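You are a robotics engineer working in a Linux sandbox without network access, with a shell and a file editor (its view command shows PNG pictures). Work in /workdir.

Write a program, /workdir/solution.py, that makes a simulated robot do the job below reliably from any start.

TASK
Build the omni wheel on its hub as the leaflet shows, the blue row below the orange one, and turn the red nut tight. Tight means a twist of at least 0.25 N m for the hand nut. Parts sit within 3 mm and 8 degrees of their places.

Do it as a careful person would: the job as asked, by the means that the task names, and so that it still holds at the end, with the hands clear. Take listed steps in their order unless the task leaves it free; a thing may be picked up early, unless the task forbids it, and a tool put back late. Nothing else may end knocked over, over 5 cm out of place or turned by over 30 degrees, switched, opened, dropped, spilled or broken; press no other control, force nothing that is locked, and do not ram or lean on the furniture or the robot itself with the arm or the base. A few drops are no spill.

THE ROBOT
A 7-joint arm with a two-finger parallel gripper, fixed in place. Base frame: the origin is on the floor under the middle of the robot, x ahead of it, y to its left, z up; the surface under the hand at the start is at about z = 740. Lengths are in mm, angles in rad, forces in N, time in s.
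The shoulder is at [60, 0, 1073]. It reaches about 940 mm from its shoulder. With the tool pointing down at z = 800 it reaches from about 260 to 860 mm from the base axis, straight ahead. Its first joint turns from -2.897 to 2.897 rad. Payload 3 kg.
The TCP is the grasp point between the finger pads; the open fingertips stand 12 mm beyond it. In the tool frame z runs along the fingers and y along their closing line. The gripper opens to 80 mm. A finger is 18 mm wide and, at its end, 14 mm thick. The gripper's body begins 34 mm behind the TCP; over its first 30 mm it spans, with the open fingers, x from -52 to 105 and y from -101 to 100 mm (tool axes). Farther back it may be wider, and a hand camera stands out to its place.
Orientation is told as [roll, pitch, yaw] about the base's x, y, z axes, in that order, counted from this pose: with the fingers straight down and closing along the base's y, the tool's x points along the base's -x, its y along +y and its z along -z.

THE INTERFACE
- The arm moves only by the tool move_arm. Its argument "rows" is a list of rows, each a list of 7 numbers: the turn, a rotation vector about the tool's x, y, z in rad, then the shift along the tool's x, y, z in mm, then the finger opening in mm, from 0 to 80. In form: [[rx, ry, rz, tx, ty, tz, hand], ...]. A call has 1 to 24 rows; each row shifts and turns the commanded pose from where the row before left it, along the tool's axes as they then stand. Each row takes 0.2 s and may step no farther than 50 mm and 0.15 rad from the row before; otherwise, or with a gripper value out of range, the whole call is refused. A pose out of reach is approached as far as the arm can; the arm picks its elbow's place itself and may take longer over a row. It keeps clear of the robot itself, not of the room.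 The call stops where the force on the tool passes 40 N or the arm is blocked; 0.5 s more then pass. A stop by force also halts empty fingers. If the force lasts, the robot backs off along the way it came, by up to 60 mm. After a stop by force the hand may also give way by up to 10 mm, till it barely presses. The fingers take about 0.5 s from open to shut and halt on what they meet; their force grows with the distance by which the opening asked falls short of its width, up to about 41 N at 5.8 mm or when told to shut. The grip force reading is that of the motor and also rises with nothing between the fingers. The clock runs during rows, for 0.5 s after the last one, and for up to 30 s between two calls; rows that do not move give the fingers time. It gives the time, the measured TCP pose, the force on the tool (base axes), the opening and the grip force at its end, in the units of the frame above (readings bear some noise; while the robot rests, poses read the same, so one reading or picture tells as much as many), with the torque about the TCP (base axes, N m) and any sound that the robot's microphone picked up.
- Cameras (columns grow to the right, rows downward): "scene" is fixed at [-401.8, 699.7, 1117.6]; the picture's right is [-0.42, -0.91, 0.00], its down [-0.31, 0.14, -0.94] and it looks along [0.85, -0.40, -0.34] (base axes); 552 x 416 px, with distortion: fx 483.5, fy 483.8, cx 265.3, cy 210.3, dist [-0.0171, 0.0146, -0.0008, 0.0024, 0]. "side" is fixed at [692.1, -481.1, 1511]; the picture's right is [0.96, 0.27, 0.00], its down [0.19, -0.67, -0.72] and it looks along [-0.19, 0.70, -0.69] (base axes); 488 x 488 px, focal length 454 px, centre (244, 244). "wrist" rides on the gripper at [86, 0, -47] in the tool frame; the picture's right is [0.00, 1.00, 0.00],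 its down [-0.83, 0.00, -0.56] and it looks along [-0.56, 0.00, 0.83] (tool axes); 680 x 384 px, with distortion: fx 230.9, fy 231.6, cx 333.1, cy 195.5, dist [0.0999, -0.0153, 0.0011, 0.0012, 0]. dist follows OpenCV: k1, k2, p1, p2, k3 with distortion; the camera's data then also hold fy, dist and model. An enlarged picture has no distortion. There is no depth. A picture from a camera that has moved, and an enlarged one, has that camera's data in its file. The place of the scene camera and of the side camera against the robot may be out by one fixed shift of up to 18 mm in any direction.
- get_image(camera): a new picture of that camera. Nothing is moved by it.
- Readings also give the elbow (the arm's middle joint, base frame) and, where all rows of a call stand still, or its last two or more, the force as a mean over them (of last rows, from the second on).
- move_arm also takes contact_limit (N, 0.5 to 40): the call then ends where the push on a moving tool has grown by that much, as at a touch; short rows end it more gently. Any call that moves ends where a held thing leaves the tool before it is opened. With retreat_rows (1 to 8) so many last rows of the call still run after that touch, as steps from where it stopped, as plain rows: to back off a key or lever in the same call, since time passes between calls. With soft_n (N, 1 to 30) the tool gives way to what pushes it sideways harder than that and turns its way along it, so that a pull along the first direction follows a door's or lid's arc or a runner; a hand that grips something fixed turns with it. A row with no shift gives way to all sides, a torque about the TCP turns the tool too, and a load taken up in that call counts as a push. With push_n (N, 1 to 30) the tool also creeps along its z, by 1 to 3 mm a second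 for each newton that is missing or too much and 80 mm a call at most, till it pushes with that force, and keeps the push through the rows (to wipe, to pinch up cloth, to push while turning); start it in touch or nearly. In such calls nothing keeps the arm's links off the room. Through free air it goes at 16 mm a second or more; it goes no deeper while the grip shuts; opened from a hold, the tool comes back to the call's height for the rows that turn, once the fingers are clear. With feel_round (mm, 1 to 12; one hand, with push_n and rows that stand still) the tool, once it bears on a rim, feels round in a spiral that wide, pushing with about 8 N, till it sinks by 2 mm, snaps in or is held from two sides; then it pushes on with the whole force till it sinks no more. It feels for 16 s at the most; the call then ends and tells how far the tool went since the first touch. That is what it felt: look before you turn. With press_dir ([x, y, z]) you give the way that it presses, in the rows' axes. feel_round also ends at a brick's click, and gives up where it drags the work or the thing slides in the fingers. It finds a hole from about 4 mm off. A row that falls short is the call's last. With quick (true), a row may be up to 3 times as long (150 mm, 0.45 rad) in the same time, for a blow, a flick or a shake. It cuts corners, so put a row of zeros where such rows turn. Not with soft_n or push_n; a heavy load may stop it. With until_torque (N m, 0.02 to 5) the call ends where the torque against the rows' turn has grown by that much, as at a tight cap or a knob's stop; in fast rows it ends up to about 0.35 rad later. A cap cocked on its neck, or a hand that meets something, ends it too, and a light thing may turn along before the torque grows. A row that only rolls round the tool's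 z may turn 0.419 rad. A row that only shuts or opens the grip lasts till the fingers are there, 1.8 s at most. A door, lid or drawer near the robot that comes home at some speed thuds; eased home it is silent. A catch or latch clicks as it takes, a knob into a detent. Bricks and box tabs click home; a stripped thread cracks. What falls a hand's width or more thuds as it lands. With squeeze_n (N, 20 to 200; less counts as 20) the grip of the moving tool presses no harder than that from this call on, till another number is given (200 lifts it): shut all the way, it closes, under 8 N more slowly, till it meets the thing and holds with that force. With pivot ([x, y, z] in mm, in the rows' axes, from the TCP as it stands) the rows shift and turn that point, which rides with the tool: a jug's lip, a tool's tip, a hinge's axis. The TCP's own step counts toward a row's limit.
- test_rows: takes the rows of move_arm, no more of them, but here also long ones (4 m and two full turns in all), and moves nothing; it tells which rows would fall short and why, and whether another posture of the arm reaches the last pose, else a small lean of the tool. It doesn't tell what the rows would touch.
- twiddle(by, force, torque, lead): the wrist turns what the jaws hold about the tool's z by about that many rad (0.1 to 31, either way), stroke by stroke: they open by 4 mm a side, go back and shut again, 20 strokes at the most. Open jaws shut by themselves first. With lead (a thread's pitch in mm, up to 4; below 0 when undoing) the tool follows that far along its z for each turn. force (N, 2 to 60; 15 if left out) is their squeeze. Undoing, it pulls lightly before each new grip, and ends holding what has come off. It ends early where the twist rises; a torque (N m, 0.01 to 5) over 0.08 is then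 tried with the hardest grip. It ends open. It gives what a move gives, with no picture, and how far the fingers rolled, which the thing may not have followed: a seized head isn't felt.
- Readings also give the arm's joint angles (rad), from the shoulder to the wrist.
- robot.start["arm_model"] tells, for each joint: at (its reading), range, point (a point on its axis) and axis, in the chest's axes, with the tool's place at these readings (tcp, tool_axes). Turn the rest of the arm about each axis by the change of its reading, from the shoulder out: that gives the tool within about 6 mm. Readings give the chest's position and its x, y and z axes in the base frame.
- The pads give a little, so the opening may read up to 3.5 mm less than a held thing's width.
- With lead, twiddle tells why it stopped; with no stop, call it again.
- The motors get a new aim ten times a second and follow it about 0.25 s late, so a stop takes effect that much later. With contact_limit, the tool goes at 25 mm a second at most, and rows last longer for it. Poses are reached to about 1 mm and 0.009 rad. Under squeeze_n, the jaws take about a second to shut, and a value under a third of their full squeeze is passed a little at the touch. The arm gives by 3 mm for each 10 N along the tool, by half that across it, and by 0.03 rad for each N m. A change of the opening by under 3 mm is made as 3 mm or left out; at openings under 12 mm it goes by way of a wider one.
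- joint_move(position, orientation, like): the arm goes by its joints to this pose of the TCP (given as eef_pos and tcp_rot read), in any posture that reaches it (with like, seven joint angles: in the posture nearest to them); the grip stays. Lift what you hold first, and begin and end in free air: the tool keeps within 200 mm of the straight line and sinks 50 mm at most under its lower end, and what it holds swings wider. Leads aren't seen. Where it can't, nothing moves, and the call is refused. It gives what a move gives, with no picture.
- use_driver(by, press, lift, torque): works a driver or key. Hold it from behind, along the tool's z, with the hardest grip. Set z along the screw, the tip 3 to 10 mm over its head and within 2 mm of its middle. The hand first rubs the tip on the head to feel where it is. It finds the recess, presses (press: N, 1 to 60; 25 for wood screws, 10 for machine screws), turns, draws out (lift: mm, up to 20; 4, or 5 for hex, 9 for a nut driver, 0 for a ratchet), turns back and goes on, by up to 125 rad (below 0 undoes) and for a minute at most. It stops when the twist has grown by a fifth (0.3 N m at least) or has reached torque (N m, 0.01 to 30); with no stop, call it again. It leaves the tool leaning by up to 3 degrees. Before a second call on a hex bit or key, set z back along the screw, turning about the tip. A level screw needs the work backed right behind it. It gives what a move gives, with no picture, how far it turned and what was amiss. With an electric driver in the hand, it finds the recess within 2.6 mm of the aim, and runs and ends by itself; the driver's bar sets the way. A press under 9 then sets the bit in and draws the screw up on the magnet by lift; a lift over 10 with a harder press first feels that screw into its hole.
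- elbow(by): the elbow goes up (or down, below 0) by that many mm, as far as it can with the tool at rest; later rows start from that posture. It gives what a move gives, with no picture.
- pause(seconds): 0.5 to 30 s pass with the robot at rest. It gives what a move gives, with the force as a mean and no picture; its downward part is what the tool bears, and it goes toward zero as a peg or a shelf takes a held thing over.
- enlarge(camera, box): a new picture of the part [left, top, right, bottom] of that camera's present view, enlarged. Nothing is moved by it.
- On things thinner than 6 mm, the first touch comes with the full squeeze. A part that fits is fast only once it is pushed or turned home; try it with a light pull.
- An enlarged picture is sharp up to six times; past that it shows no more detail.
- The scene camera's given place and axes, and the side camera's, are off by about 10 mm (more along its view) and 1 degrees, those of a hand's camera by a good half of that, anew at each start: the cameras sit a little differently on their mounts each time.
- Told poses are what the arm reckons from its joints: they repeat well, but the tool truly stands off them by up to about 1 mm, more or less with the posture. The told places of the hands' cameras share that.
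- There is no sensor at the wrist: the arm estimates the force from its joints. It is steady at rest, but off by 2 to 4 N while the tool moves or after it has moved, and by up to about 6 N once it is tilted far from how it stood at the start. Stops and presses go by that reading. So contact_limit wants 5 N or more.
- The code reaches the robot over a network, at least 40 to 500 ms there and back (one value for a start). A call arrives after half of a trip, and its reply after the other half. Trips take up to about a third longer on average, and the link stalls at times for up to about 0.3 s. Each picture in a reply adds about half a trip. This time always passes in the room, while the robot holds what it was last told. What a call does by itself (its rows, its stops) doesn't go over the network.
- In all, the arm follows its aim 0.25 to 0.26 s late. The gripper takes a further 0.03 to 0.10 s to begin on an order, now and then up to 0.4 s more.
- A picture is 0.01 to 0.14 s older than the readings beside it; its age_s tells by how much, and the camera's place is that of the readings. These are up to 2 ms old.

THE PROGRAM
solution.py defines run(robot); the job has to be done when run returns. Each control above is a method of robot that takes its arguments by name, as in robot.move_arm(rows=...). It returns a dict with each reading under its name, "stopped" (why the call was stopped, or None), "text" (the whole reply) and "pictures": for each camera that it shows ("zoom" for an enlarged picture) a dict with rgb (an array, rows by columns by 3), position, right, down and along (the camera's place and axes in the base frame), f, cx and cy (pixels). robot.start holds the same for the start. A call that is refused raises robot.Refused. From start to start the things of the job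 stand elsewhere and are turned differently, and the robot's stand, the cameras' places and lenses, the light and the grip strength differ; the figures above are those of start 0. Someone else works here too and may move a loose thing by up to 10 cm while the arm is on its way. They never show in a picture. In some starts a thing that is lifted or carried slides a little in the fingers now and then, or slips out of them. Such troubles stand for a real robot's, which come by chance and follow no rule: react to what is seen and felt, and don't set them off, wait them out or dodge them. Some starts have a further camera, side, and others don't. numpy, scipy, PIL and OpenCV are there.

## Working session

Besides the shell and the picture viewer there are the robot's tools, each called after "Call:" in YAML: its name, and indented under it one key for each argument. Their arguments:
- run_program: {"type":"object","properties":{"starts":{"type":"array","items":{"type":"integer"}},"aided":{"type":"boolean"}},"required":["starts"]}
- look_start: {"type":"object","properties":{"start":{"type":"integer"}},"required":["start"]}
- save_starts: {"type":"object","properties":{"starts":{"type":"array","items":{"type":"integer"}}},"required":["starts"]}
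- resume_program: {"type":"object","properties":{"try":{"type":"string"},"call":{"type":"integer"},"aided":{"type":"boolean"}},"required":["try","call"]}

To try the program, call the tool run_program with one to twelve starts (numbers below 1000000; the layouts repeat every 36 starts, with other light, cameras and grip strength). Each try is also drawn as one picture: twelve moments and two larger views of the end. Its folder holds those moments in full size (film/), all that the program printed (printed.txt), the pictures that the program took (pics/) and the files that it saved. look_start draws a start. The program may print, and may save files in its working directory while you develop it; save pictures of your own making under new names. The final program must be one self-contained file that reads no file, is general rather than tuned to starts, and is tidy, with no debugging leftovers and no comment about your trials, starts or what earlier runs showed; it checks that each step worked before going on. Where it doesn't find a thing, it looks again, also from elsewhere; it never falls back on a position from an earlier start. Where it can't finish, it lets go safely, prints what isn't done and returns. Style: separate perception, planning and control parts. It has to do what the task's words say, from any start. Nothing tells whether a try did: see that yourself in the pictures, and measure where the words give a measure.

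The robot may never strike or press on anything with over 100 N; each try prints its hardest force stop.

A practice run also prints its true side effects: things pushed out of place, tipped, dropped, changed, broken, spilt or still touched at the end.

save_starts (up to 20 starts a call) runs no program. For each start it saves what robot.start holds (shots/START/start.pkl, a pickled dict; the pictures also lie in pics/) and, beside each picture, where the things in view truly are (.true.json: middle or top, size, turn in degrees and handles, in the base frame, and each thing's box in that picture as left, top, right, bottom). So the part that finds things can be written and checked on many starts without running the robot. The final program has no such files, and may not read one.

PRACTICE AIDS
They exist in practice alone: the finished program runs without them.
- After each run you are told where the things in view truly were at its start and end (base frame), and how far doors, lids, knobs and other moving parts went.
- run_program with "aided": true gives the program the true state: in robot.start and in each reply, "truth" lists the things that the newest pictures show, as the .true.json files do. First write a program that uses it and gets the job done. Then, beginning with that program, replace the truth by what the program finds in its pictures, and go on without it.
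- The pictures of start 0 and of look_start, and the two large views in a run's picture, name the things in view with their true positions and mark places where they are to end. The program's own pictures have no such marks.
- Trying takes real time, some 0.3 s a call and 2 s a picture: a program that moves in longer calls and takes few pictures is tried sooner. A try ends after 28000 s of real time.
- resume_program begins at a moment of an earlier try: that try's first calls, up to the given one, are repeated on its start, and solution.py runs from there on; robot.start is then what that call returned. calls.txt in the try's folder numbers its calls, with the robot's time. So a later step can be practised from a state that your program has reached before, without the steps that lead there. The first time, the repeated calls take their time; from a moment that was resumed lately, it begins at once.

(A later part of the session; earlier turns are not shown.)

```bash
    x, y = np.moveaxis(points[..., :2] / np.maximum(points[..., 2:], 1e-3), -1, 0)
    k1, k2, p1, p2 = lens.get("dist", np.zeros(4))[:4]
    r2 = np.minimum(x * x + y * y, 4.0)
    gain = 1 + k1 * r2 + k2 * r2 * r2
    x, y = np.clip(x, -20, 20), np.clip(y, -20, 20)
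    u = x * gain + 2 * p1 * x * y + p2 * (r2 + 2 * x * x)
    v = y * gain + p1 * (r2 + 2 * y * y) + 2 * p2 * x * y
    return np.stack([u * lens["f"] + lens["cx"], v * lens.get("fy", lens["f"]) + lens["cy"]], -1)


class Camera:
    """The wrist camera: its lens, its told mount, the error of that, and the table's colour."""

    def __init__(self, picture, tool):
        self.lens = picture
        self.told_mount = tool.inv() @ told_frame(picture)
        self.error = Pose()
        self.table_colour = np.median(picture["rgb"].reshape(-1, 3), 0)

    @property
    def mount(self):
        return self.told_mount @ self.error

    def box_around(self, tool, points):
        """The part of the picture that shows the points, or None if it shows too little of them."""
        height, width = self.lens["rgb"].shape[:2]
        pixels = project(self.lens, (tool @ self.mount).inv().apply(points))
        low = np.maximum(pixels.min(0), 0)
        high = np.minimum(pixels.max(0), [width, height])
        return None if (high - low).min() < 16 else [int(v) for v in (*low, *high)]


class View:
    """One picture with its geometry, and its colours as multiples of the table's colour."""

    def __init__(self, camera, picture, opening):
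        self.camera, self.picture, self.opening = camera, picture, opening
        self.told = told_frame(picture)
        self.tool = self.told @ camera.told_mount.inv()
        self.refresh()

    def refresh(self):
        """Takes over the camera's present calibration."""
        self.frame = self.told @ self.camera.error
        self.eye = self.frame.p
        self.colour = (self.picture["rgb"] / self.camera.table_colour).astype(np.float32)
        self._channels = {}
        self.clear = np.ones(self.colour.shape[:2], np.float32)
        self.clear[[0, 1, -2, -1]] = self.clear[:, [0, 1, -2, -1]] = 0
        for low, high in finger_boxes(self.opening):
            corners = np.array(list(itertools.product(*zip(low - 1.0, high + 1.0))))
            self.blank(self.clear, self.tool.apply(corners))

    def project(self, points):
        return project(self.picture, self.frame.inv().apply(points))

    def rays(self, pixels):
        lens = self.picture
        matrix = np.array([[lens["f"], 0, lens["cx"]], [0, lens.get("fy", lens["f"]), lens["cy"]],
                           [0, 0, 1]], float)
        flat = cv2.undistortPoints(np.array(pixels, float)[:, None], matrix,
                                   np.array(lens.get("dist", np.zeros(5)), float))
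        return unit(at_height(flat[:, 0], 1.0) @ self.frame.R.T)

    def blank(self, mask, corners):
        """Zeroes the mask where the convex body with these corners shows."""
        steps = np.linspace(0, 1, 7)[:, None, None, None]
        points = (corners[:, None] * steps + corners * (1 - steps)).reshape(-1, 3)
        points = self.frame.inv().apply(points)
        points = points[points[:, 2] > 0.15 * np.linalg.norm(points, axis=1)]
        if len(points) > 2:
            hull = cv2.convexHull(project(self.picture, points).round().astype(np.int32))
            cv2.fillConvexPoly(mask, hull, 0)

    def shows(self, points):
        return sample(self.clear, self.project(points)) > 0.99

    def channel(self, shade, blur):
        if (shade, blur) not in self._channels:
            r, g, b = np.moveaxis(self.colour, -1, 0)
            image = {"blue": lambda: (b - r) / 1.5, "orange": lambda: r - (g + b) / 2,
                     "red": lambda: r - g, "bright": lambda: (r + g + b) / 4,
                     "dark": lambda: -np.sqrt((r + g + b) / 1.5)}[shade]()
            self._channels[shade, blur] = cv2.GaussianBlur(image, (0, 0), blur)
        return self._channels[shade, blur]


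# ---- Exact poses: a shape's outline is laid on the edges in the pictures ----

def trace(shape, pose, view):
    """The outline's points, pixels, normals in the picture and pixel motion per mm along these."""
    local, tangents, outward, side = shape.contour(pose.inv().apply(view.eye))
    points = pose.apply(local)
    pixels = view.project(points)
    jacobian = np.stack([view.project(points + 0.01 * e) - pixels for e in np.eye(3)], -1) / 0.01
    run = np.einsum("nij,nj->ni", jacobian, tangents @ pose.R.T)
    normals = unit(run[:, ::-1] * [1, -1])
    slope = np.einsum("ni,nij->nj", normals, jacobian)
    sign = np.sign((slope * (outward @ pose.R.T)).sum(1, keepdims=True))
    keep = (sample(view.clear, pixels) > 0.99) & (sign[:, 0] != 0)
    return local[keep], pixels[keep], (normals * sign)[keep], (slope * sign)[keep], side[keep]


def edge_strength(view, shade, pixels, normals, width):
    """By how much the channel falls across the pixels, along the normals."""
    width = 2 ** (round(2 * np.log2(max(width, 1.0))) / 2)
    image = view.channel(shade, width / 1.5)
    return sample(image, pixels - width * normals) - sample(image, pixels + width * normals)


@dataclass
class Matches:
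    """Outline points (shape's frame), each with the plane of sight in which its edge was seen."""
    points: np.ndarray
    normals: np.ndarray
    offsets: np.ndarray
    sought: int
    pixel: float

    def misses(self, pose):
        return (pose.apply(self.points) * self.normals).sum(1) - self.offsets


def match_edges(shape, pose, view, reach):
    """Seeks the edge for each outline point, up to reach mm to either side."""
    local, pixels, normals, slope, side = trace(shape, pose, view)
    scale = np.linalg.norm(slope, axis=1)
    pixel = 1 / np.median(scale) if len(scale) else 1.0
    reach = max(reach, 2.5 * pixel)
    keep = (side < 0.8 * pixel) | (side > 1.2 * reach)    # else the side's foot could be mistaken
    if keep.sum() < 8:
        return Matches(np.zeros((0, 3)), np.zeros((0, 3)), np.zeros(0), 0, pixel)
    local, pixels, normals, slope, scale = (a[keep] for a in (local, pixels, normals, slope, scale))
    steps = np.linspace(-1, 1, 25)
    track = pixels[:, None] + steps[:, None] * reach / pixel * normals[:, None]
    strength = edge_strength(view, shape.shade, track, normals[:, None], reach / pixel / 4)
    best = 1 + np.argmax((strength * (1 - 0.4 * steps ** 2))[:, 1:-1], 1)
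    rows = np.arange(len(best))
    before, peak, after = (strength[rows, best + i] for i in (-1, 0, 1))
    fine = np.clip(0.5 * (before - after) / np.minimum(before - 2 * peak + after, -1e-9), -1, 1)
    shift = (steps[best] + fine / 12) * reach / pixel / scale
    found = (peak > 0.04) & (peak > 1.25 * strength.min(1)) & (np.abs(fine) < 1)
    found &= sample(view.clear, track[rows, best]) > 0.99
    planes = unit(slope)
    offsets = (pose.apply(local) * planes).sum(1) + shift
    return Matches(local[found], planes[found], offsets[found], len(best), pixel)


def fit_pose(shape, guess, views, spread, reaches=(2.5, 1.2, 0.6), start=None):
    """Fits the shape to the views. spread: how far the pose may be from guess, in guess's axes."""
    pose, prior = start or guess, np.kron(np.eye(2), guess.R.T) / np.reshape(spread, (6, 1))
    for reach in reaches:
        matches = [match_edges(shape, pose, view, reach) for view in views]
        for _ in range(5):
            normal = prior.T @ prior
            pull = normal @ np.r_[pose.p - guess.p, to_rotvec(pose.R @ guess.R.T)]
            for match in matches:
                miss = match.misses(pose)
                weight = 1 / (1 + (miss / max(reach / 2.5, match.pixel)) ** 2) ** 2
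                weight *= 40 / max(match.sought, 40) / max(0.08, 0.4 * match.pixel) ** 2
                rows = np.c_[match.normals, np.cross(match.points @ pose.R.T, match.normals)]
                normal = normal + rows.T @ (rows * weight[:, None])
                pull = pull + rows.T @ (miss * weight)
            step = -np.linalg.solve(normal, pull)
            pose = Pose(pose.p + step[:3], from_rotvec(step[3:]) @ pose.R)
    quality = min((np.abs(m.misses(pose)) < max(0.45, 0.8 * m.pixel)).sum() / max(m.sought, 20)
                  for m in matches)
    return Thing(shape, pose, float(quality), views[-1])


def search_pose(shape, guess, view, spans, step):
    """The pose, on a grid of shifts and turns up to spans (guess's axes), with the best contrast."""
    local, _, normals, slope, _ = trace(shape, guess, view)
    if len(local) < 8:
        return guess
    thin = max(1, len(local) // 70)
    local, normals = local[::thin], normals[::thin]
    sizes = np.r_[[step] * 3, [step / shape.radius] * 3]
    counts = np.ceil(np.array(spans) / sizes).astype(int)
    grid = np.array(list(itertools.product(*(range(-n, n + 1) for n in counts)))) * sizes
    turns = from_rotvec(grid[:, 3:])
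    pixels = view.project(guess.apply(np.einsum("kij,nj->kni", turns, local) + grid[:, None, :3]))
    width = 0.8 * step * np.median(np.linalg.norm(slope, axis=1))
    strength = np.clip(edge_strength(view, shape.shade, pixels, normals, width), -0.1, 0.45)
    best = np.argmax((strength * sample(view.clear, pixels)).mean(1))
    return guess @ Pose(grid[best, :3], turns[best])


def on_table(shift=10.0, lift=0.5, turn=0.3):
    """The spread of a thing that lies flat."""
    return shift, shift, lift, 0.002, 0.002, turn


ANY_ROLLER_POSE = 10.0, 10.0, 5.0, 0.01, 0.15, 0.3


def upright(roller_pose, up=UP):
    """The same roller, rolled about its axle until its z axis is nearest to up."""
    axle = roller_pose.R[:, 0]
    side = unit(np.cross(up, axle))
    return Pose(roller_pose.p, np.c_[axle, side, np.cross(axle, side)])


def has_slots(thing):
    """Whether a plate is darker where a carrier has its slots than on the top beside them."""
    def brightness(spot):
        points = thing.pose.apply(at_height(np.vstack(
            [turn_outline(np.array([spot, (spot[0], -spot[1])]), k * SECTOR) for k in range(6)]),
            thing.shape.height))
        values = sample(thing.view.channel("bright", 0.7), thing.view.project(points))
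        return np.where(thing.view.shows(points), values, np.nan)

    ratios = brightness((65.6, 23.5)) / brightness((63.5, 30.0))
    ratios = ratios[np.isfinite(ratios)]
    return len(ratios) > 0 and np.median(np.abs(np.log(ratios))) > 0.13


def calibrate(camera, shape, sightings):
    """Finds the error of the camera's mount from several sightings of one plate; gives its pose."""
    sets = []
    for thing in sightings:
        match = match_edges(shape, thing.pose, thing.view, 0.6)
        good = np.abs(match.misses(thing.pose)) < max(0.45, match.pixel)
        sets.append((thing.view.told, match.points[good], match.normals[good] @ thing.view.frame.R))

    def unpack(x):
        return Pose(x[:3], from_rotvec(x[3:6])), Pose(x[6:9], rot("z", x[9]) @ from_rotvec([*x[10:], 0]))

    def misses(x):
        error, pose = unpack(x)
        seen = [(((told @ error).inv() @ pose).apply(points) * normals).sum(1)
                * np.sqrt(10 / len(points)) / 0.3 for told, points, normals in sets]
        return np.concatenate(seen + [x[:3] / 10, x[3:6] / 0.02, x[10:] / 0.001])

    first = sightings[0].pose
    result = least_squares(misses, np.r_[np.zeros(6), first.p, first.yaw, 0, 0], x_scale="jac")
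    camera.error, pose = unpack(result.x)
    return pose, 0.3 * np.sqrt(2 * result.cost / (10 * len(sets)))


def table_colour(views, plates):
    """The median colour of the table round the plates."""
    colours = []
    for view, thing in itertools.product(views, plates):
        ring = thing.pose.apply(at_height(regular(40, PLATE_RADIUS + 30), 0.0))
        colours += list(sample(view.picture["rgb"], view.project(ring))[view.shows(ring)])
    return np.median(colours, 0)


# ---- Rough places: outlines are matched to a map of colours, drawn as from above ----

def evidence(view, what):
    """How much each pixel looks like the material, from 0 to 1."""
    r, g, b = np.moveaxis(cv2.GaussianBlur(view.colour, (0, 0), 0.8) + 0.02, -1, 0)
    cold, warm = (b - r) / (b + r), (r - g) / (r + g)
    if what == "blue":
        return ramp(cold, 0.28, 0.42) * ramp((b - g) / (b + g), 0.16, 0.26)
    if what == "orange":
        return ramp(warm, 0.12, 0.22) * ramp(b / g, 1.05, 0.85)
    if what == "red":
        return ramp(warm, 0.25, 0.38) * ramp(b / g, 0.7, 0.9)
    if what == "black":
        return ramp(np.maximum(np.maximum(r, g), b), 0.52, 0.26)
    neutral = ramp(cold, 0.36, 0.28) * ramp(warm, -0.16, -0.1)
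    if what == "charcoal":
        return ramp((r + g + b) / 3, 0.68, 0.5) * ramp(cold, -0.02, 0.04) * neutral
    return ramp(cold, 0.05, 0.11) * neutral * ramp(g, 0.3, 0.45)    # light grey


def match_outline(view, scene, what, rings, z, period, least, cell=2.0, band=8.0, hidden=()):
    """Level poses, best first, at which the outline is filled with the material and rimmed by none."""
    radius = np.linalg.norm(rings[0], axis=1).max()
    span = np.arange(-1.6, 1.6, cell / (view.eye[2] - z)) * (view.eye[2] - z)
    points = np.dstack([*np.meshgrid(span + view.eye[0], span + view.eye[1]),
                        np.full((len(span),) * 2, z)])
    pixels = view.project(points)
    clear = view.clear.copy()
    for solid in list(hidden) + [scene.leaflet] * (scene.leaflet is not None):
        view.blank(clear, solid.corners)
    valid = sample(clear, pixels) * (np.linalg.norm(points - view.eye, axis=2) < 2 * (view.eye[2] - z))
    rows, columns = np.flatnonzero(valid.any(1)), np.flatnonzero(valid.any(0))
    if len(rows) < 5 or len(columns) < 5:
        return []
    crop = np.s_[rows[0]:rows[-1] + 1, columns[0]:columns[-1] + 1]
    points, valid = points[crop], valid[crop].astype(np.float32)
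    image = sample(evidence(view, what), pixels[crop])
    filled, empty = image * valid, (1 - image) * valid + 0.5 * (1 - valid)
    half = int((radius + band) / cell) + 3
    angles = np.linspace(0, period, max(1, int(period * radius / cell / 2.5)), endpoint=False)
    scores = []
    for angle in angles:
        inside = np.zeros((2 * half + 1,) * 2, np.uint8)
        cv2.fillPoly(inside, [np.int32((turn_outline(ring, angle) / cell + half) * 16)
                              for ring in rings], 1, shift=4)
        away = cv2.distanceTransform(1 - inside, cv2.DIST_L2, 3) * cell
        rim = ((away > 1.2 * cell) & (away <= band + cell)).astype(np.float32)
        core = cv2.erode(inside, np.ones((3, 3), np.uint8)).astype(np.float32)
        scores.append(cv2.filter2D(filled, -1, core / core.sum(), borderType=cv2.BORDER_CONSTANT)
                      * cv2.filter2D(empty, -1, rim / rim.sum(), borderType=cv2.BORDER_CONSTANT))
    score, turn = np.max(scores, 0), np.argmax(scores, 0)
    found = []
    while score.max() > least and len(found) < 25:
        spot = np.unravel_index(np.argmax(score), score.shape)
        found.append((float(score[spot]), Pose(points[spot], rot("z", angles[turn[spot]]))))
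        score[np.linalg.norm(points - points[spot], axis=2) < 0.85 * radius] = 0
    return found


def spot_plates(view, scene, colour):
    """The plates of one colour that lie on the table, all taken for covers."""
    shape = COVER[colour]
    return [Thing(shape, Pose(pose.p * [1, 1, 0] + scene.table * UP, pose.R), score, view)
            for score, pose in match_outline(view, scene, colour, shape.rings, scene.table + 9,
                                             SECTOR, 0.45, cell=3.0, band=14.0)]


def spot_nuts(view, scene):
    return [Thing(NUT, Pose(pose.p * [1, 1, 0] + scene.table * UP, pose.R), score, view)
            for score, pose in match_outline(view, scene, "red", NUT.rings[:1], scene.table + 12,
                                             0.1, 0.45)]


def spot_rollers(view, scene):
    found = []
    hidden = scene.hub.solids() if scene.hub else []
    for _, pose in match_outline(view, scene, "black", ROLLER.rings, scene.table + ROLLER.rest + 1,
                                 np.pi, 0.33, band=6.0, hidden=hidden):
        fits = [fit_pose(ROLLER, pose, [view], (10, 10, 2, 0.01, 0.05, 0.5), (4, 2.5, 1.5, 0.8),
                         start=pose.turned("z", turn)) for turn in (0, -0.5, 0.5)]
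        best = max(fits, key=lambda thing: thing.quality)
        if best.quality > 0.5 and abs(best.pose.p[2] - pose.p[2] - 4) < 14:
            found.append(best)
    return distinct(found, 15)


def spot_bases(views, scene):
    rings = HUB_BASE.rings + [regular(12, 26.0)]
    return distinct([Thing(HUB_BASE, pose.raised(-6), score, view) for view in views
                     for score, pose in match_outline(view, scene, "charcoal", rings, scene.table + 6,
                                                      np.pi, 0.35, cell=3.0, band=15.0)], 50)


def spot_rack(views, scene):
    found = distinct([Thing(RACK, pose.raised(-8), score, view) for view in views
                      for score, pose in match_outline(view, scene, "grey", [rectangle(97, 97)],
                                                       scene.table + 8, np.pi / 2, 0.45, cell=4.0,
                                                       band=25.0)], 100)
    if not found:
        return None
    view, pose = found[0].view, found[0].pose
    return max((fit_rack(pose.turned("z", turn), view, 8.0) for turn in (0, np.pi / 2)),
               key=lambda thing: thing.quality)


def fit_rack(guess, view, span):
    start = search_pose(RACK, guess, view, (0, span, 0, 0, 0, span / 100), 2.0)
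    return fit_pose(RACK, guess, [view], on_table(4.0, 0.5, 0.1), (1.5, 1.0), start)


def distinct(things, distance):
    """The best of each group of things that lie within distance of each other."""
    kept = []
    for thing in sorted(things, key=lambda thing: -thing.quality):
        if all(flat_distance(thing.pose.p, other.pose.p) > distance for other in kept):
            kept.append(thing)
    return kept


def find_leaflet(views, table):
    """The leaning leaflet and the room behind it, from points of its print seen in several views."""
    sift, features, points = cv2.SIFT_create(contrastThreshold=0.02), [], []
    for view in views:
        grey = cv2.resize(cv2.cvtColor(view.picture["rgb"], cv2.COLOR_RGB2GRAY), None, fx=2, fy=2,
                          interpolation=cv2.INTER_CUBIC)
        marks, codes = sift.detectAndCompute(grey, cv2.resize(np.uint8(view.clear), None, fx=2, fy=2))
        if len(marks) > 1:
            features.append((view.eye, view.rays([np.array(m.pt) / 2 - 0.25 for m in marks]), codes))
    for (eye_a, rays_a, codes_a), (eye_b, rays_b, codes_b) in itertools.combinations(features, 2):
        for best, second in cv2.BFMatcher().knnMatch(codes_a, codes_b, k=2):
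            a, b = rays_a[best.queryIdx], rays_b[best.trainIdx]
            if best.distance < 0.8 * second.distance and a @ b < 0.985:
                s, t = np.linalg.lstsq(np.c_[a, -b], eye_b - eye_a, rcond=None)[0]
                if min(s, t) > 150 and np.linalg.norm(eye_a + s * a - eye_b - t * b) < 8:
                    points.append((eye_a + s * a + eye_b + t * b) / 2)
    points = np.array([p for p in points if table + 25 < p[2] < table + 300]).reshape(-1, 3)
    if len(points) < 12:
        return None
    triples = points[np.random.default_rng(0).integers(len(points), size=(600, 3))]
    normals = unit(np.cross(triples[:, 1] - triples[:, 0], triples[:, 2] - triples[:, 0]))
    near = np.abs(normals @ points.T - (normals * triples[:, 0]).sum(1)[:, None]) < 5
    near &= (np.abs(np.abs(normals[:, 2:]) - 0.5) < 0.25)
    board = points[near[np.argmax(near.sum(1))]]
    if len(board) < 12:
        return None
    middle = board.mean(0)
    normal = np.linalg.svd(board - middle, full_matrices=False)[2][2]
    normal *= np.sign(normal[2])
    across = unit(np.cross(UP, normal))
    slope = np.cross(normal, across)
    slope /= slope[2]
    left, right = np.percentile((board - middle) @ across, [2, 98])
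    ends = min(left, right - LEAFLET_WIDTH), max(right, left + LEAFLET_WIDTH)
    foot = middle - slope * (middle[2] - table)
    profile = [foot, foot + slope * LEAFLET_HEIGHT, foot + slope * LEAFLET_HEIGHT * [1.1, 1.1, 0]]
    return Solid(np.array([corner + end * across for corner in profile for end in ends]))
E
cat > 3a_hand.py <<'E'
def finger_boxes(opening):
    """The fingers' tips and roots as pairs of opposite corners, in the tool's frame."""
    boxes = []
    for side in (1, -1):
        for inner, outer, half, back, front in ((0, 14, 9, -10, 12), (2, 26, 10.5, -34, -10)):
            ys = sorted(side * (opening / 2 + y) for y in (inner, outer))
            boxes.append((np.array([-half, ys[0], back]), np.array([half, ys[1], front])))
    return boxes
E
cd /workdir; cat > dev/t1.py <<'E'
import pickle,json,time,sys
exec(''.join(open('dev/src/'+f).read() for f in('1_model.py','2_perception.py','3a_hand.py')))
np.set_printoptions(linewidth=200,suppress=True,precision=1)
for s in (2,4,7,11,16,25):
    st=pickle.load(open(f'shots/{s}/start.pkl','rb'));L=pickle.load(open(f'runs/006_start{s}/log.pkl','rb'))
    T=json.load(open(f'shots/{s}/pics/000_wrist.true.json'))['things']
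    cam=Camera(st['pictures']['wrist'],Pose(st['eef_pos'],Rotation.from_euler('xyz',st['tcp_rot']).as_matrix()@FINGERS_DOWN))
    V=[View(cam,e['pic'],80) for e in L];sc=Scene();t=time.time()
    sc.leaflet=find_leaflet(V,740)
    print(s,'leaflet',None if sc.leaflet is None else sc.leaflet.corners[[0,1,2]].ravel(),round(time.time()-t,1))
    P=[p for c in('blue','orange') for p in distinct([p for v in V for p in spot_plates(v,sc,c)],60)]
    cam.table_colour=table_colour(V,P);[v.refresh() for v in V]
    def err(th,name):
        d=[(flat_distance(th.pose.p,t['centre']),t) for t in T if name in t['name']];d,t=min(d,key=lambda a:a[0])
        return f"{th.quality:.2f}/{d:.0f}"+(f"/{np.degrees(wrap(th.pose.yaw-np.radians(t['yaw']),np.pi)):.0f}" if name=='roller' else '')
    print(' plates',[err(p,'ed c' if 0 else ' c') for p in P],round(time.time()-t,1))
    B=spot_bases(V,sc);print(' base',[(b.pose.p[:2],round(b.pose.yaw/DEG),round(b.quality,2)) for b in B])
    k=spot_rack(V,sc);print(' rack',k.pose.p,round(k.pose.yaw/DEG,1),round(k.quality,2),round(time.time()-t,1))
    print(' nut',[(b.pose.p[:2],round(b.quality,2)) for b in distinct([p for v in V for p in spot_nuts(v,sc)],30)])
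    sc.hub=Thing(HUB,B[0].pose.raised(34))
    R=distinct([p for v in V for p in spot_rollers(v,sc)],20);print(' rollers',len(R),*[err(p,'roller') for p in R],round(time.time()-t,1))
E
python3 dev/t1.py
```

```text
2 leaflet None 1.3
 plates ['1.00/19', '1.00/16', '0.98/16', '0.95/13'] 3.2
 base [(array([421. , 457.6]), 46, 0.8), (array([229. , 172.6]), 46, 0.5), (array([ 253.7, -147.4]), 139, 0.48), (array([ 51.8, 258.8]), 75, 0.47), (array([564.8, 225.8]), 134, 0.46), (array([649. , 253.6]), 134, 0.46), (array([495.8, 246.8]), 75, 0.42), (array([510.8, 195.9]), 139, 0.4), (array([ 793.7, -117.4]), 46, 0.4), (array([111.8, 237.8]), 46, 0.4), (array([369.8, 492.8]), 46, 0.4), (array([561.8, 321.8]), 139, 0.39), (array([ 211.7, -195.4]), 134, 0.39), (array([471.8, 426.9]), 46, 0.39), (array([823.7, -60.4]), 139, 0.38), (array([ 892.7, -150.4]), 41, 0.38), (array([369.8, 435.9]), 139, 0.37), (array([495.8, 498.9]), 122, 0.37), (array([876.8, 459.9]), 128, 0.37), (array([300.8,  18.9]), 163, 0.37), (array([385. , 877.6]), 163, 0.36), (array([-257.2,  891.8]), 23, 0.36), (array([ 982.7, -168.4]), 87, 0.36)]
 rack [578.2 263.8 739.9] 45.1 0.69 7.2
 nut [(array([855.6, 569.2]), 0.85), (array([715.6, 165.2]), 0.82), (array([831.4, 654.5]), 0.7), (array([571.4, 666.4]), 0.53), (array([681.4, 544.5]), 0.48), (array([693.4, 490.4]), 0.46)]
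 rollers 30 1.00/12/-2 0.99/15/2 0.99/14/-0 0.99/16/1 0.98/15/-0 0.98/19/0 0.98/24/4 0.97/12/-3 0.96/15/-2 0.94/21/-1 0.93/12/-3 0.92/12/-3 0.89/20/1 0.88/10/-4 0.67/389/87 0.61/12/-4 0.61/304/-31 0.61/62/58 0.61/356/-24 0.60/255/80 0.60/297/63 0.59/747/-59 0.58/34/76 0.56/321/-23 0.56/458/46 0.53/210/-75 0.52/223/-35 0.51/153/45 0.51/830/-67 0.51/300/-8 13.0
4 leaflet [ 370.8  679.9  740.   762.5  315.7  740.   476.9  794.  1010. ] 1.7
 plates ['1.00/5', '0.98/8', '0.97/11', '0.96/9'] 3.5
 base [(array([397. , 410.9]), 46, 0.85), (array([238. , 164.9]), 46, 0.51), (array([ 249.7, -152.6]), 134, 0.5), (array([ 62.4, 258.2]), 134, 0.46), (array([526.6, 196.3]), 134, 0.44), (array([593.4, 246.2]), 46, 0.44), (array([122.4, 234.2]), 46, 0.41), (array([350.4, 453.2]), 46, 0.4), (array([445.6, 367.3]), 46, 0.4), (array([ 765.7, -149.6]), 46, 0.39), (array([ 207.7, -200.6]), 134, 0.38), (array([370.6, 349.3]), 139, 0.38), (array([559. , 311.9]), 139, 0.38), (array([301.6, -10.7]), 17, 0.37), (array([798.7, -92.6]), 139, 0.37)]
 rack [551.1 217.8 739.8] 44.3 0.91 7.5
 nut [(array([324.6, 348.5]), 0.81), (array([-322. ,  925.8]), 0.68), (array([-298. ,  895.8]), 0.67)]
 rollers 19 1.00/3/-1 1.00/5/1 1.00/6/-1 1.00/6/-2 1.00/7/-4 0.99/2/2 0.99/1/0 0.99/6/-3 0.99/4/-0 0.98/6/-0 0.97/4/-2 0.58/518/-4 0.58/153/16 0.54/776/38 0.53/409/29 0.53/307/76 0.52/928/-28 0.51/183/25 0.51/276/22 13.2
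7 leaflet [ 824.2  308.7  740.   839.  -284.9  740.   979.7  312.6 1010. ] 1.4
 plates ['0.99/12', '0.99/13', '0.95/26', '0.87/18'] 3.3
 base [(array([660.1,  12.9]), 0, 0.85), (array([ 666.1, -167.1]), 93, 0.51), (array([712.1, 819.7]), 87, 0.51), (array([223.1, 171.7]), 46, 0.49), (array([ 250.6, -144.6]), 134, 0.47), (array([ 83.1, 253.4]), 46, 0.46), (array([ 735.1, -281.1]), 99, 0.43), (array([601.6,  29.4]), 87, 0.41), (array([658.6, -45.6]), 174, 0.4), (array([655.1,  72.7]), 0, 0.39), (array([ 760.6, -198.6]), 35, 0.39), (array([ 678.1, -230.1]), 174, 0.39), (array([434.1, 628.4]), 163, 0.37), (array([297.1,   3.9]), 17, 0.37), (array([796.1, 276.7]), 134, 0.37), (array([ 409.6, -639.6]), 46, 0.36), (array([ 457.6, -681.6]), 52, 0.36), (array([ 600.1, -230.1]), 12, 0.36), (array([748.1, 231.7]), 134, 0.35), (array([-111.9,  721.4]), 163, 0.35)]
 rack [ 637.7 -226.7  739.7] -0.4 0.84 6.8
 nut [(array([ 760.7, -371.5]), 0.88)]
 rollers 27 1.00/13/-4 1.00/12/1 0.99/21/-3 0.99/16/-1 0.99/22/4 0.98/17/2 0.97/15/0 0.97/11/-1 0.97/13/-2 0.96/18/-3 0.96/11/5 0.94/14/-1 0.79/743/-32 0.77/560/25 0.73/671/-81 0.69/429/-64 0.62/1159/71 0.59/293/-67 0.57/288/-48 0.56/957/25 0.56/75/49 0.56/739/85 0.55/215/-41 0.54/43/-6 0.52/96/-77 0.52/202/-66 0.51/943/24 12.7
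11 leaflet [ 814.   270.2  740.   870.4 -250.7  740.   975.3  287.7 1010. ] 1.1
 plates ['1.00/3', '1.00/4', '0.95/6', '0.92/8'] 2.7
 base [(array([626.8, -45. ]), 0, 0.82), (array([ 249.2, -151.4]), 139, 0.49), (array([240.1, 167.3]), 41, 0.47), (array([105.1, 245.4]), 81, 0.46), (array([681.1, 779.3]), 87, 0.45), (array([ 603.2, -106.4]), 157, 0.4), (array([ 54.1, 284.4]), 87, 0.38), (array([561.1, -27.7]), 87, 0.38), (array([627.1,  23.3]), 0, 0.38), (array([302.8,  -0. ]), 17, 0.38)]
 rack [ 593.7 -289.5  740.1] -0.5 0.77 6.0
 nut [(array([ 443.8, -143.8]), 0.81)]
 rollers 24 0.99/4/-1 0.99/4/-4 0.99/4/-7 0.98/8/-5 0.98/5/-7 0.96/7/-0 0.94/6/-0 0.94/5/-0 0.93/6/5 0.90/5/3 0.89/7/-3 0.72/183/60 0.70/798/67 0.67/630/-60 0.66/928/-80 0.64/1291/-73 0.59/798/17 0.58/939/65 0.56/324/87 0.56/247/47 0.56/776/-79 0.51/508/-90 0.51/152/55 0.51/654/7 11.9
16 leaflet [ 653.   265.8  740.   648.2 -310.8  740.   812.1  264.5 1010. ] 1.2
 plates ['0.99/7', '0.97/5', '1.00/6', '0.99/3'] 3.0
 base [(array([474.7, -36.9]), 0, 0.97), (array([467.6, -93.9]), 163, 0.47), (array([ 97.9, 246.1]), 81, 0.46), (array([499.9, 945.1]), 163, 0.42), (array([ 402.7, -285.9]), 6, 0.41), (array([468.7,  22.3]), 6, 0.41), (array([ 37.9, 267.1]), 75, 0.39), (array([ 423.7, -345.9]), 93, 0.38), (array([ 492.7, -285.9]), 174, 0.38), (array([ 414.7, -222.9]), 93, 0.37), (array([410.6, -54.9]), 99, 0.37), (array([ 257.6, -183.9]), 87, 0.35), (array([237.7, 190.3]), 93, 0.35)]
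 rack [ 452.4 -280.   740.4] 0.3 0.52 6.5
 nut [(array([ 655.3, -407.3]), 0.85), (array([325.5, 837.7]), 0.76), (array([313.5, 807.7]), 0.67)]
 rollers 23 1.00/12/-2 1.00/8/-0 0.98/6/2 0.98/6/-0 0.98/3/2 0.97/2/0 0.97/3/1 0.96/7/0 0.96/8/1 0.96/10/0 0.91/6/4 0.79/134/0 0.69/247/-60 0.69/111/0 0.68/892/3 0.65/189/4 0.62/604/26 0.61/913/20 0.59/133/-2 0.59/167/-2 0.56/1018/-44 0.53/958/-26 0.51/128/-43 12.1
25 leaflet [ 820.6  330.2  740.   870.5 -273.4  740.   988.   344.  1010. ] 1.0
 plates ['0.99/7', '0.98/10', '0.94/8', '0.51/11'] 2.7
 base [(array([667.3, -38. ]), 0, 0.82), (array([727.9, 790.2]), 93, 0.51), (array([229.9, 175.2]), 46, 0.49), (array([ 252.3, -150.1]), 139, 0.49), (array([ 606.3, -300.1]), 87, 0.45), (array([ 61.8, 260.4]), 134, 0.45), (array([ 670.3, -119. ]), 6, 0.45), (array([609.3, -45.1]), 87, 0.43), (array([667.9,  22.2]), 0, 0.4), (array([118.8, 230.4]), 52, 0.4), (array([ 573.3, -246.1]), 23, 0.39), (array([301.3,  -2. ]), 17, 0.39), (array([ 685.3, -308. ]), 6, 0.36)]
 rack [ 642.1 -298.8  740.3] -0.9 0.7 5.9
 nut [(array([ 599.9, -486.5]), 0.9)]
 rollers 24 0.97/10/4 0.96/8/-0 0.96/7/-0 0.96/8/-1 0.94/6/0 0.94/6/-5 0.93/6/7 0.93/6/-5 0.92/6/-0 0.91/3/-1 0.90/858/85 0.83/945/71 0.81/408/-78 0.77/7/5 0.59/354/-40 0.59/857/10 0.59/835/37 0.59/805/14 0.56/168/-70 0.54/291/14 0.53/803/47 0.52/375/-33 0.52/578/10 0.52/1193/1 11.5
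```

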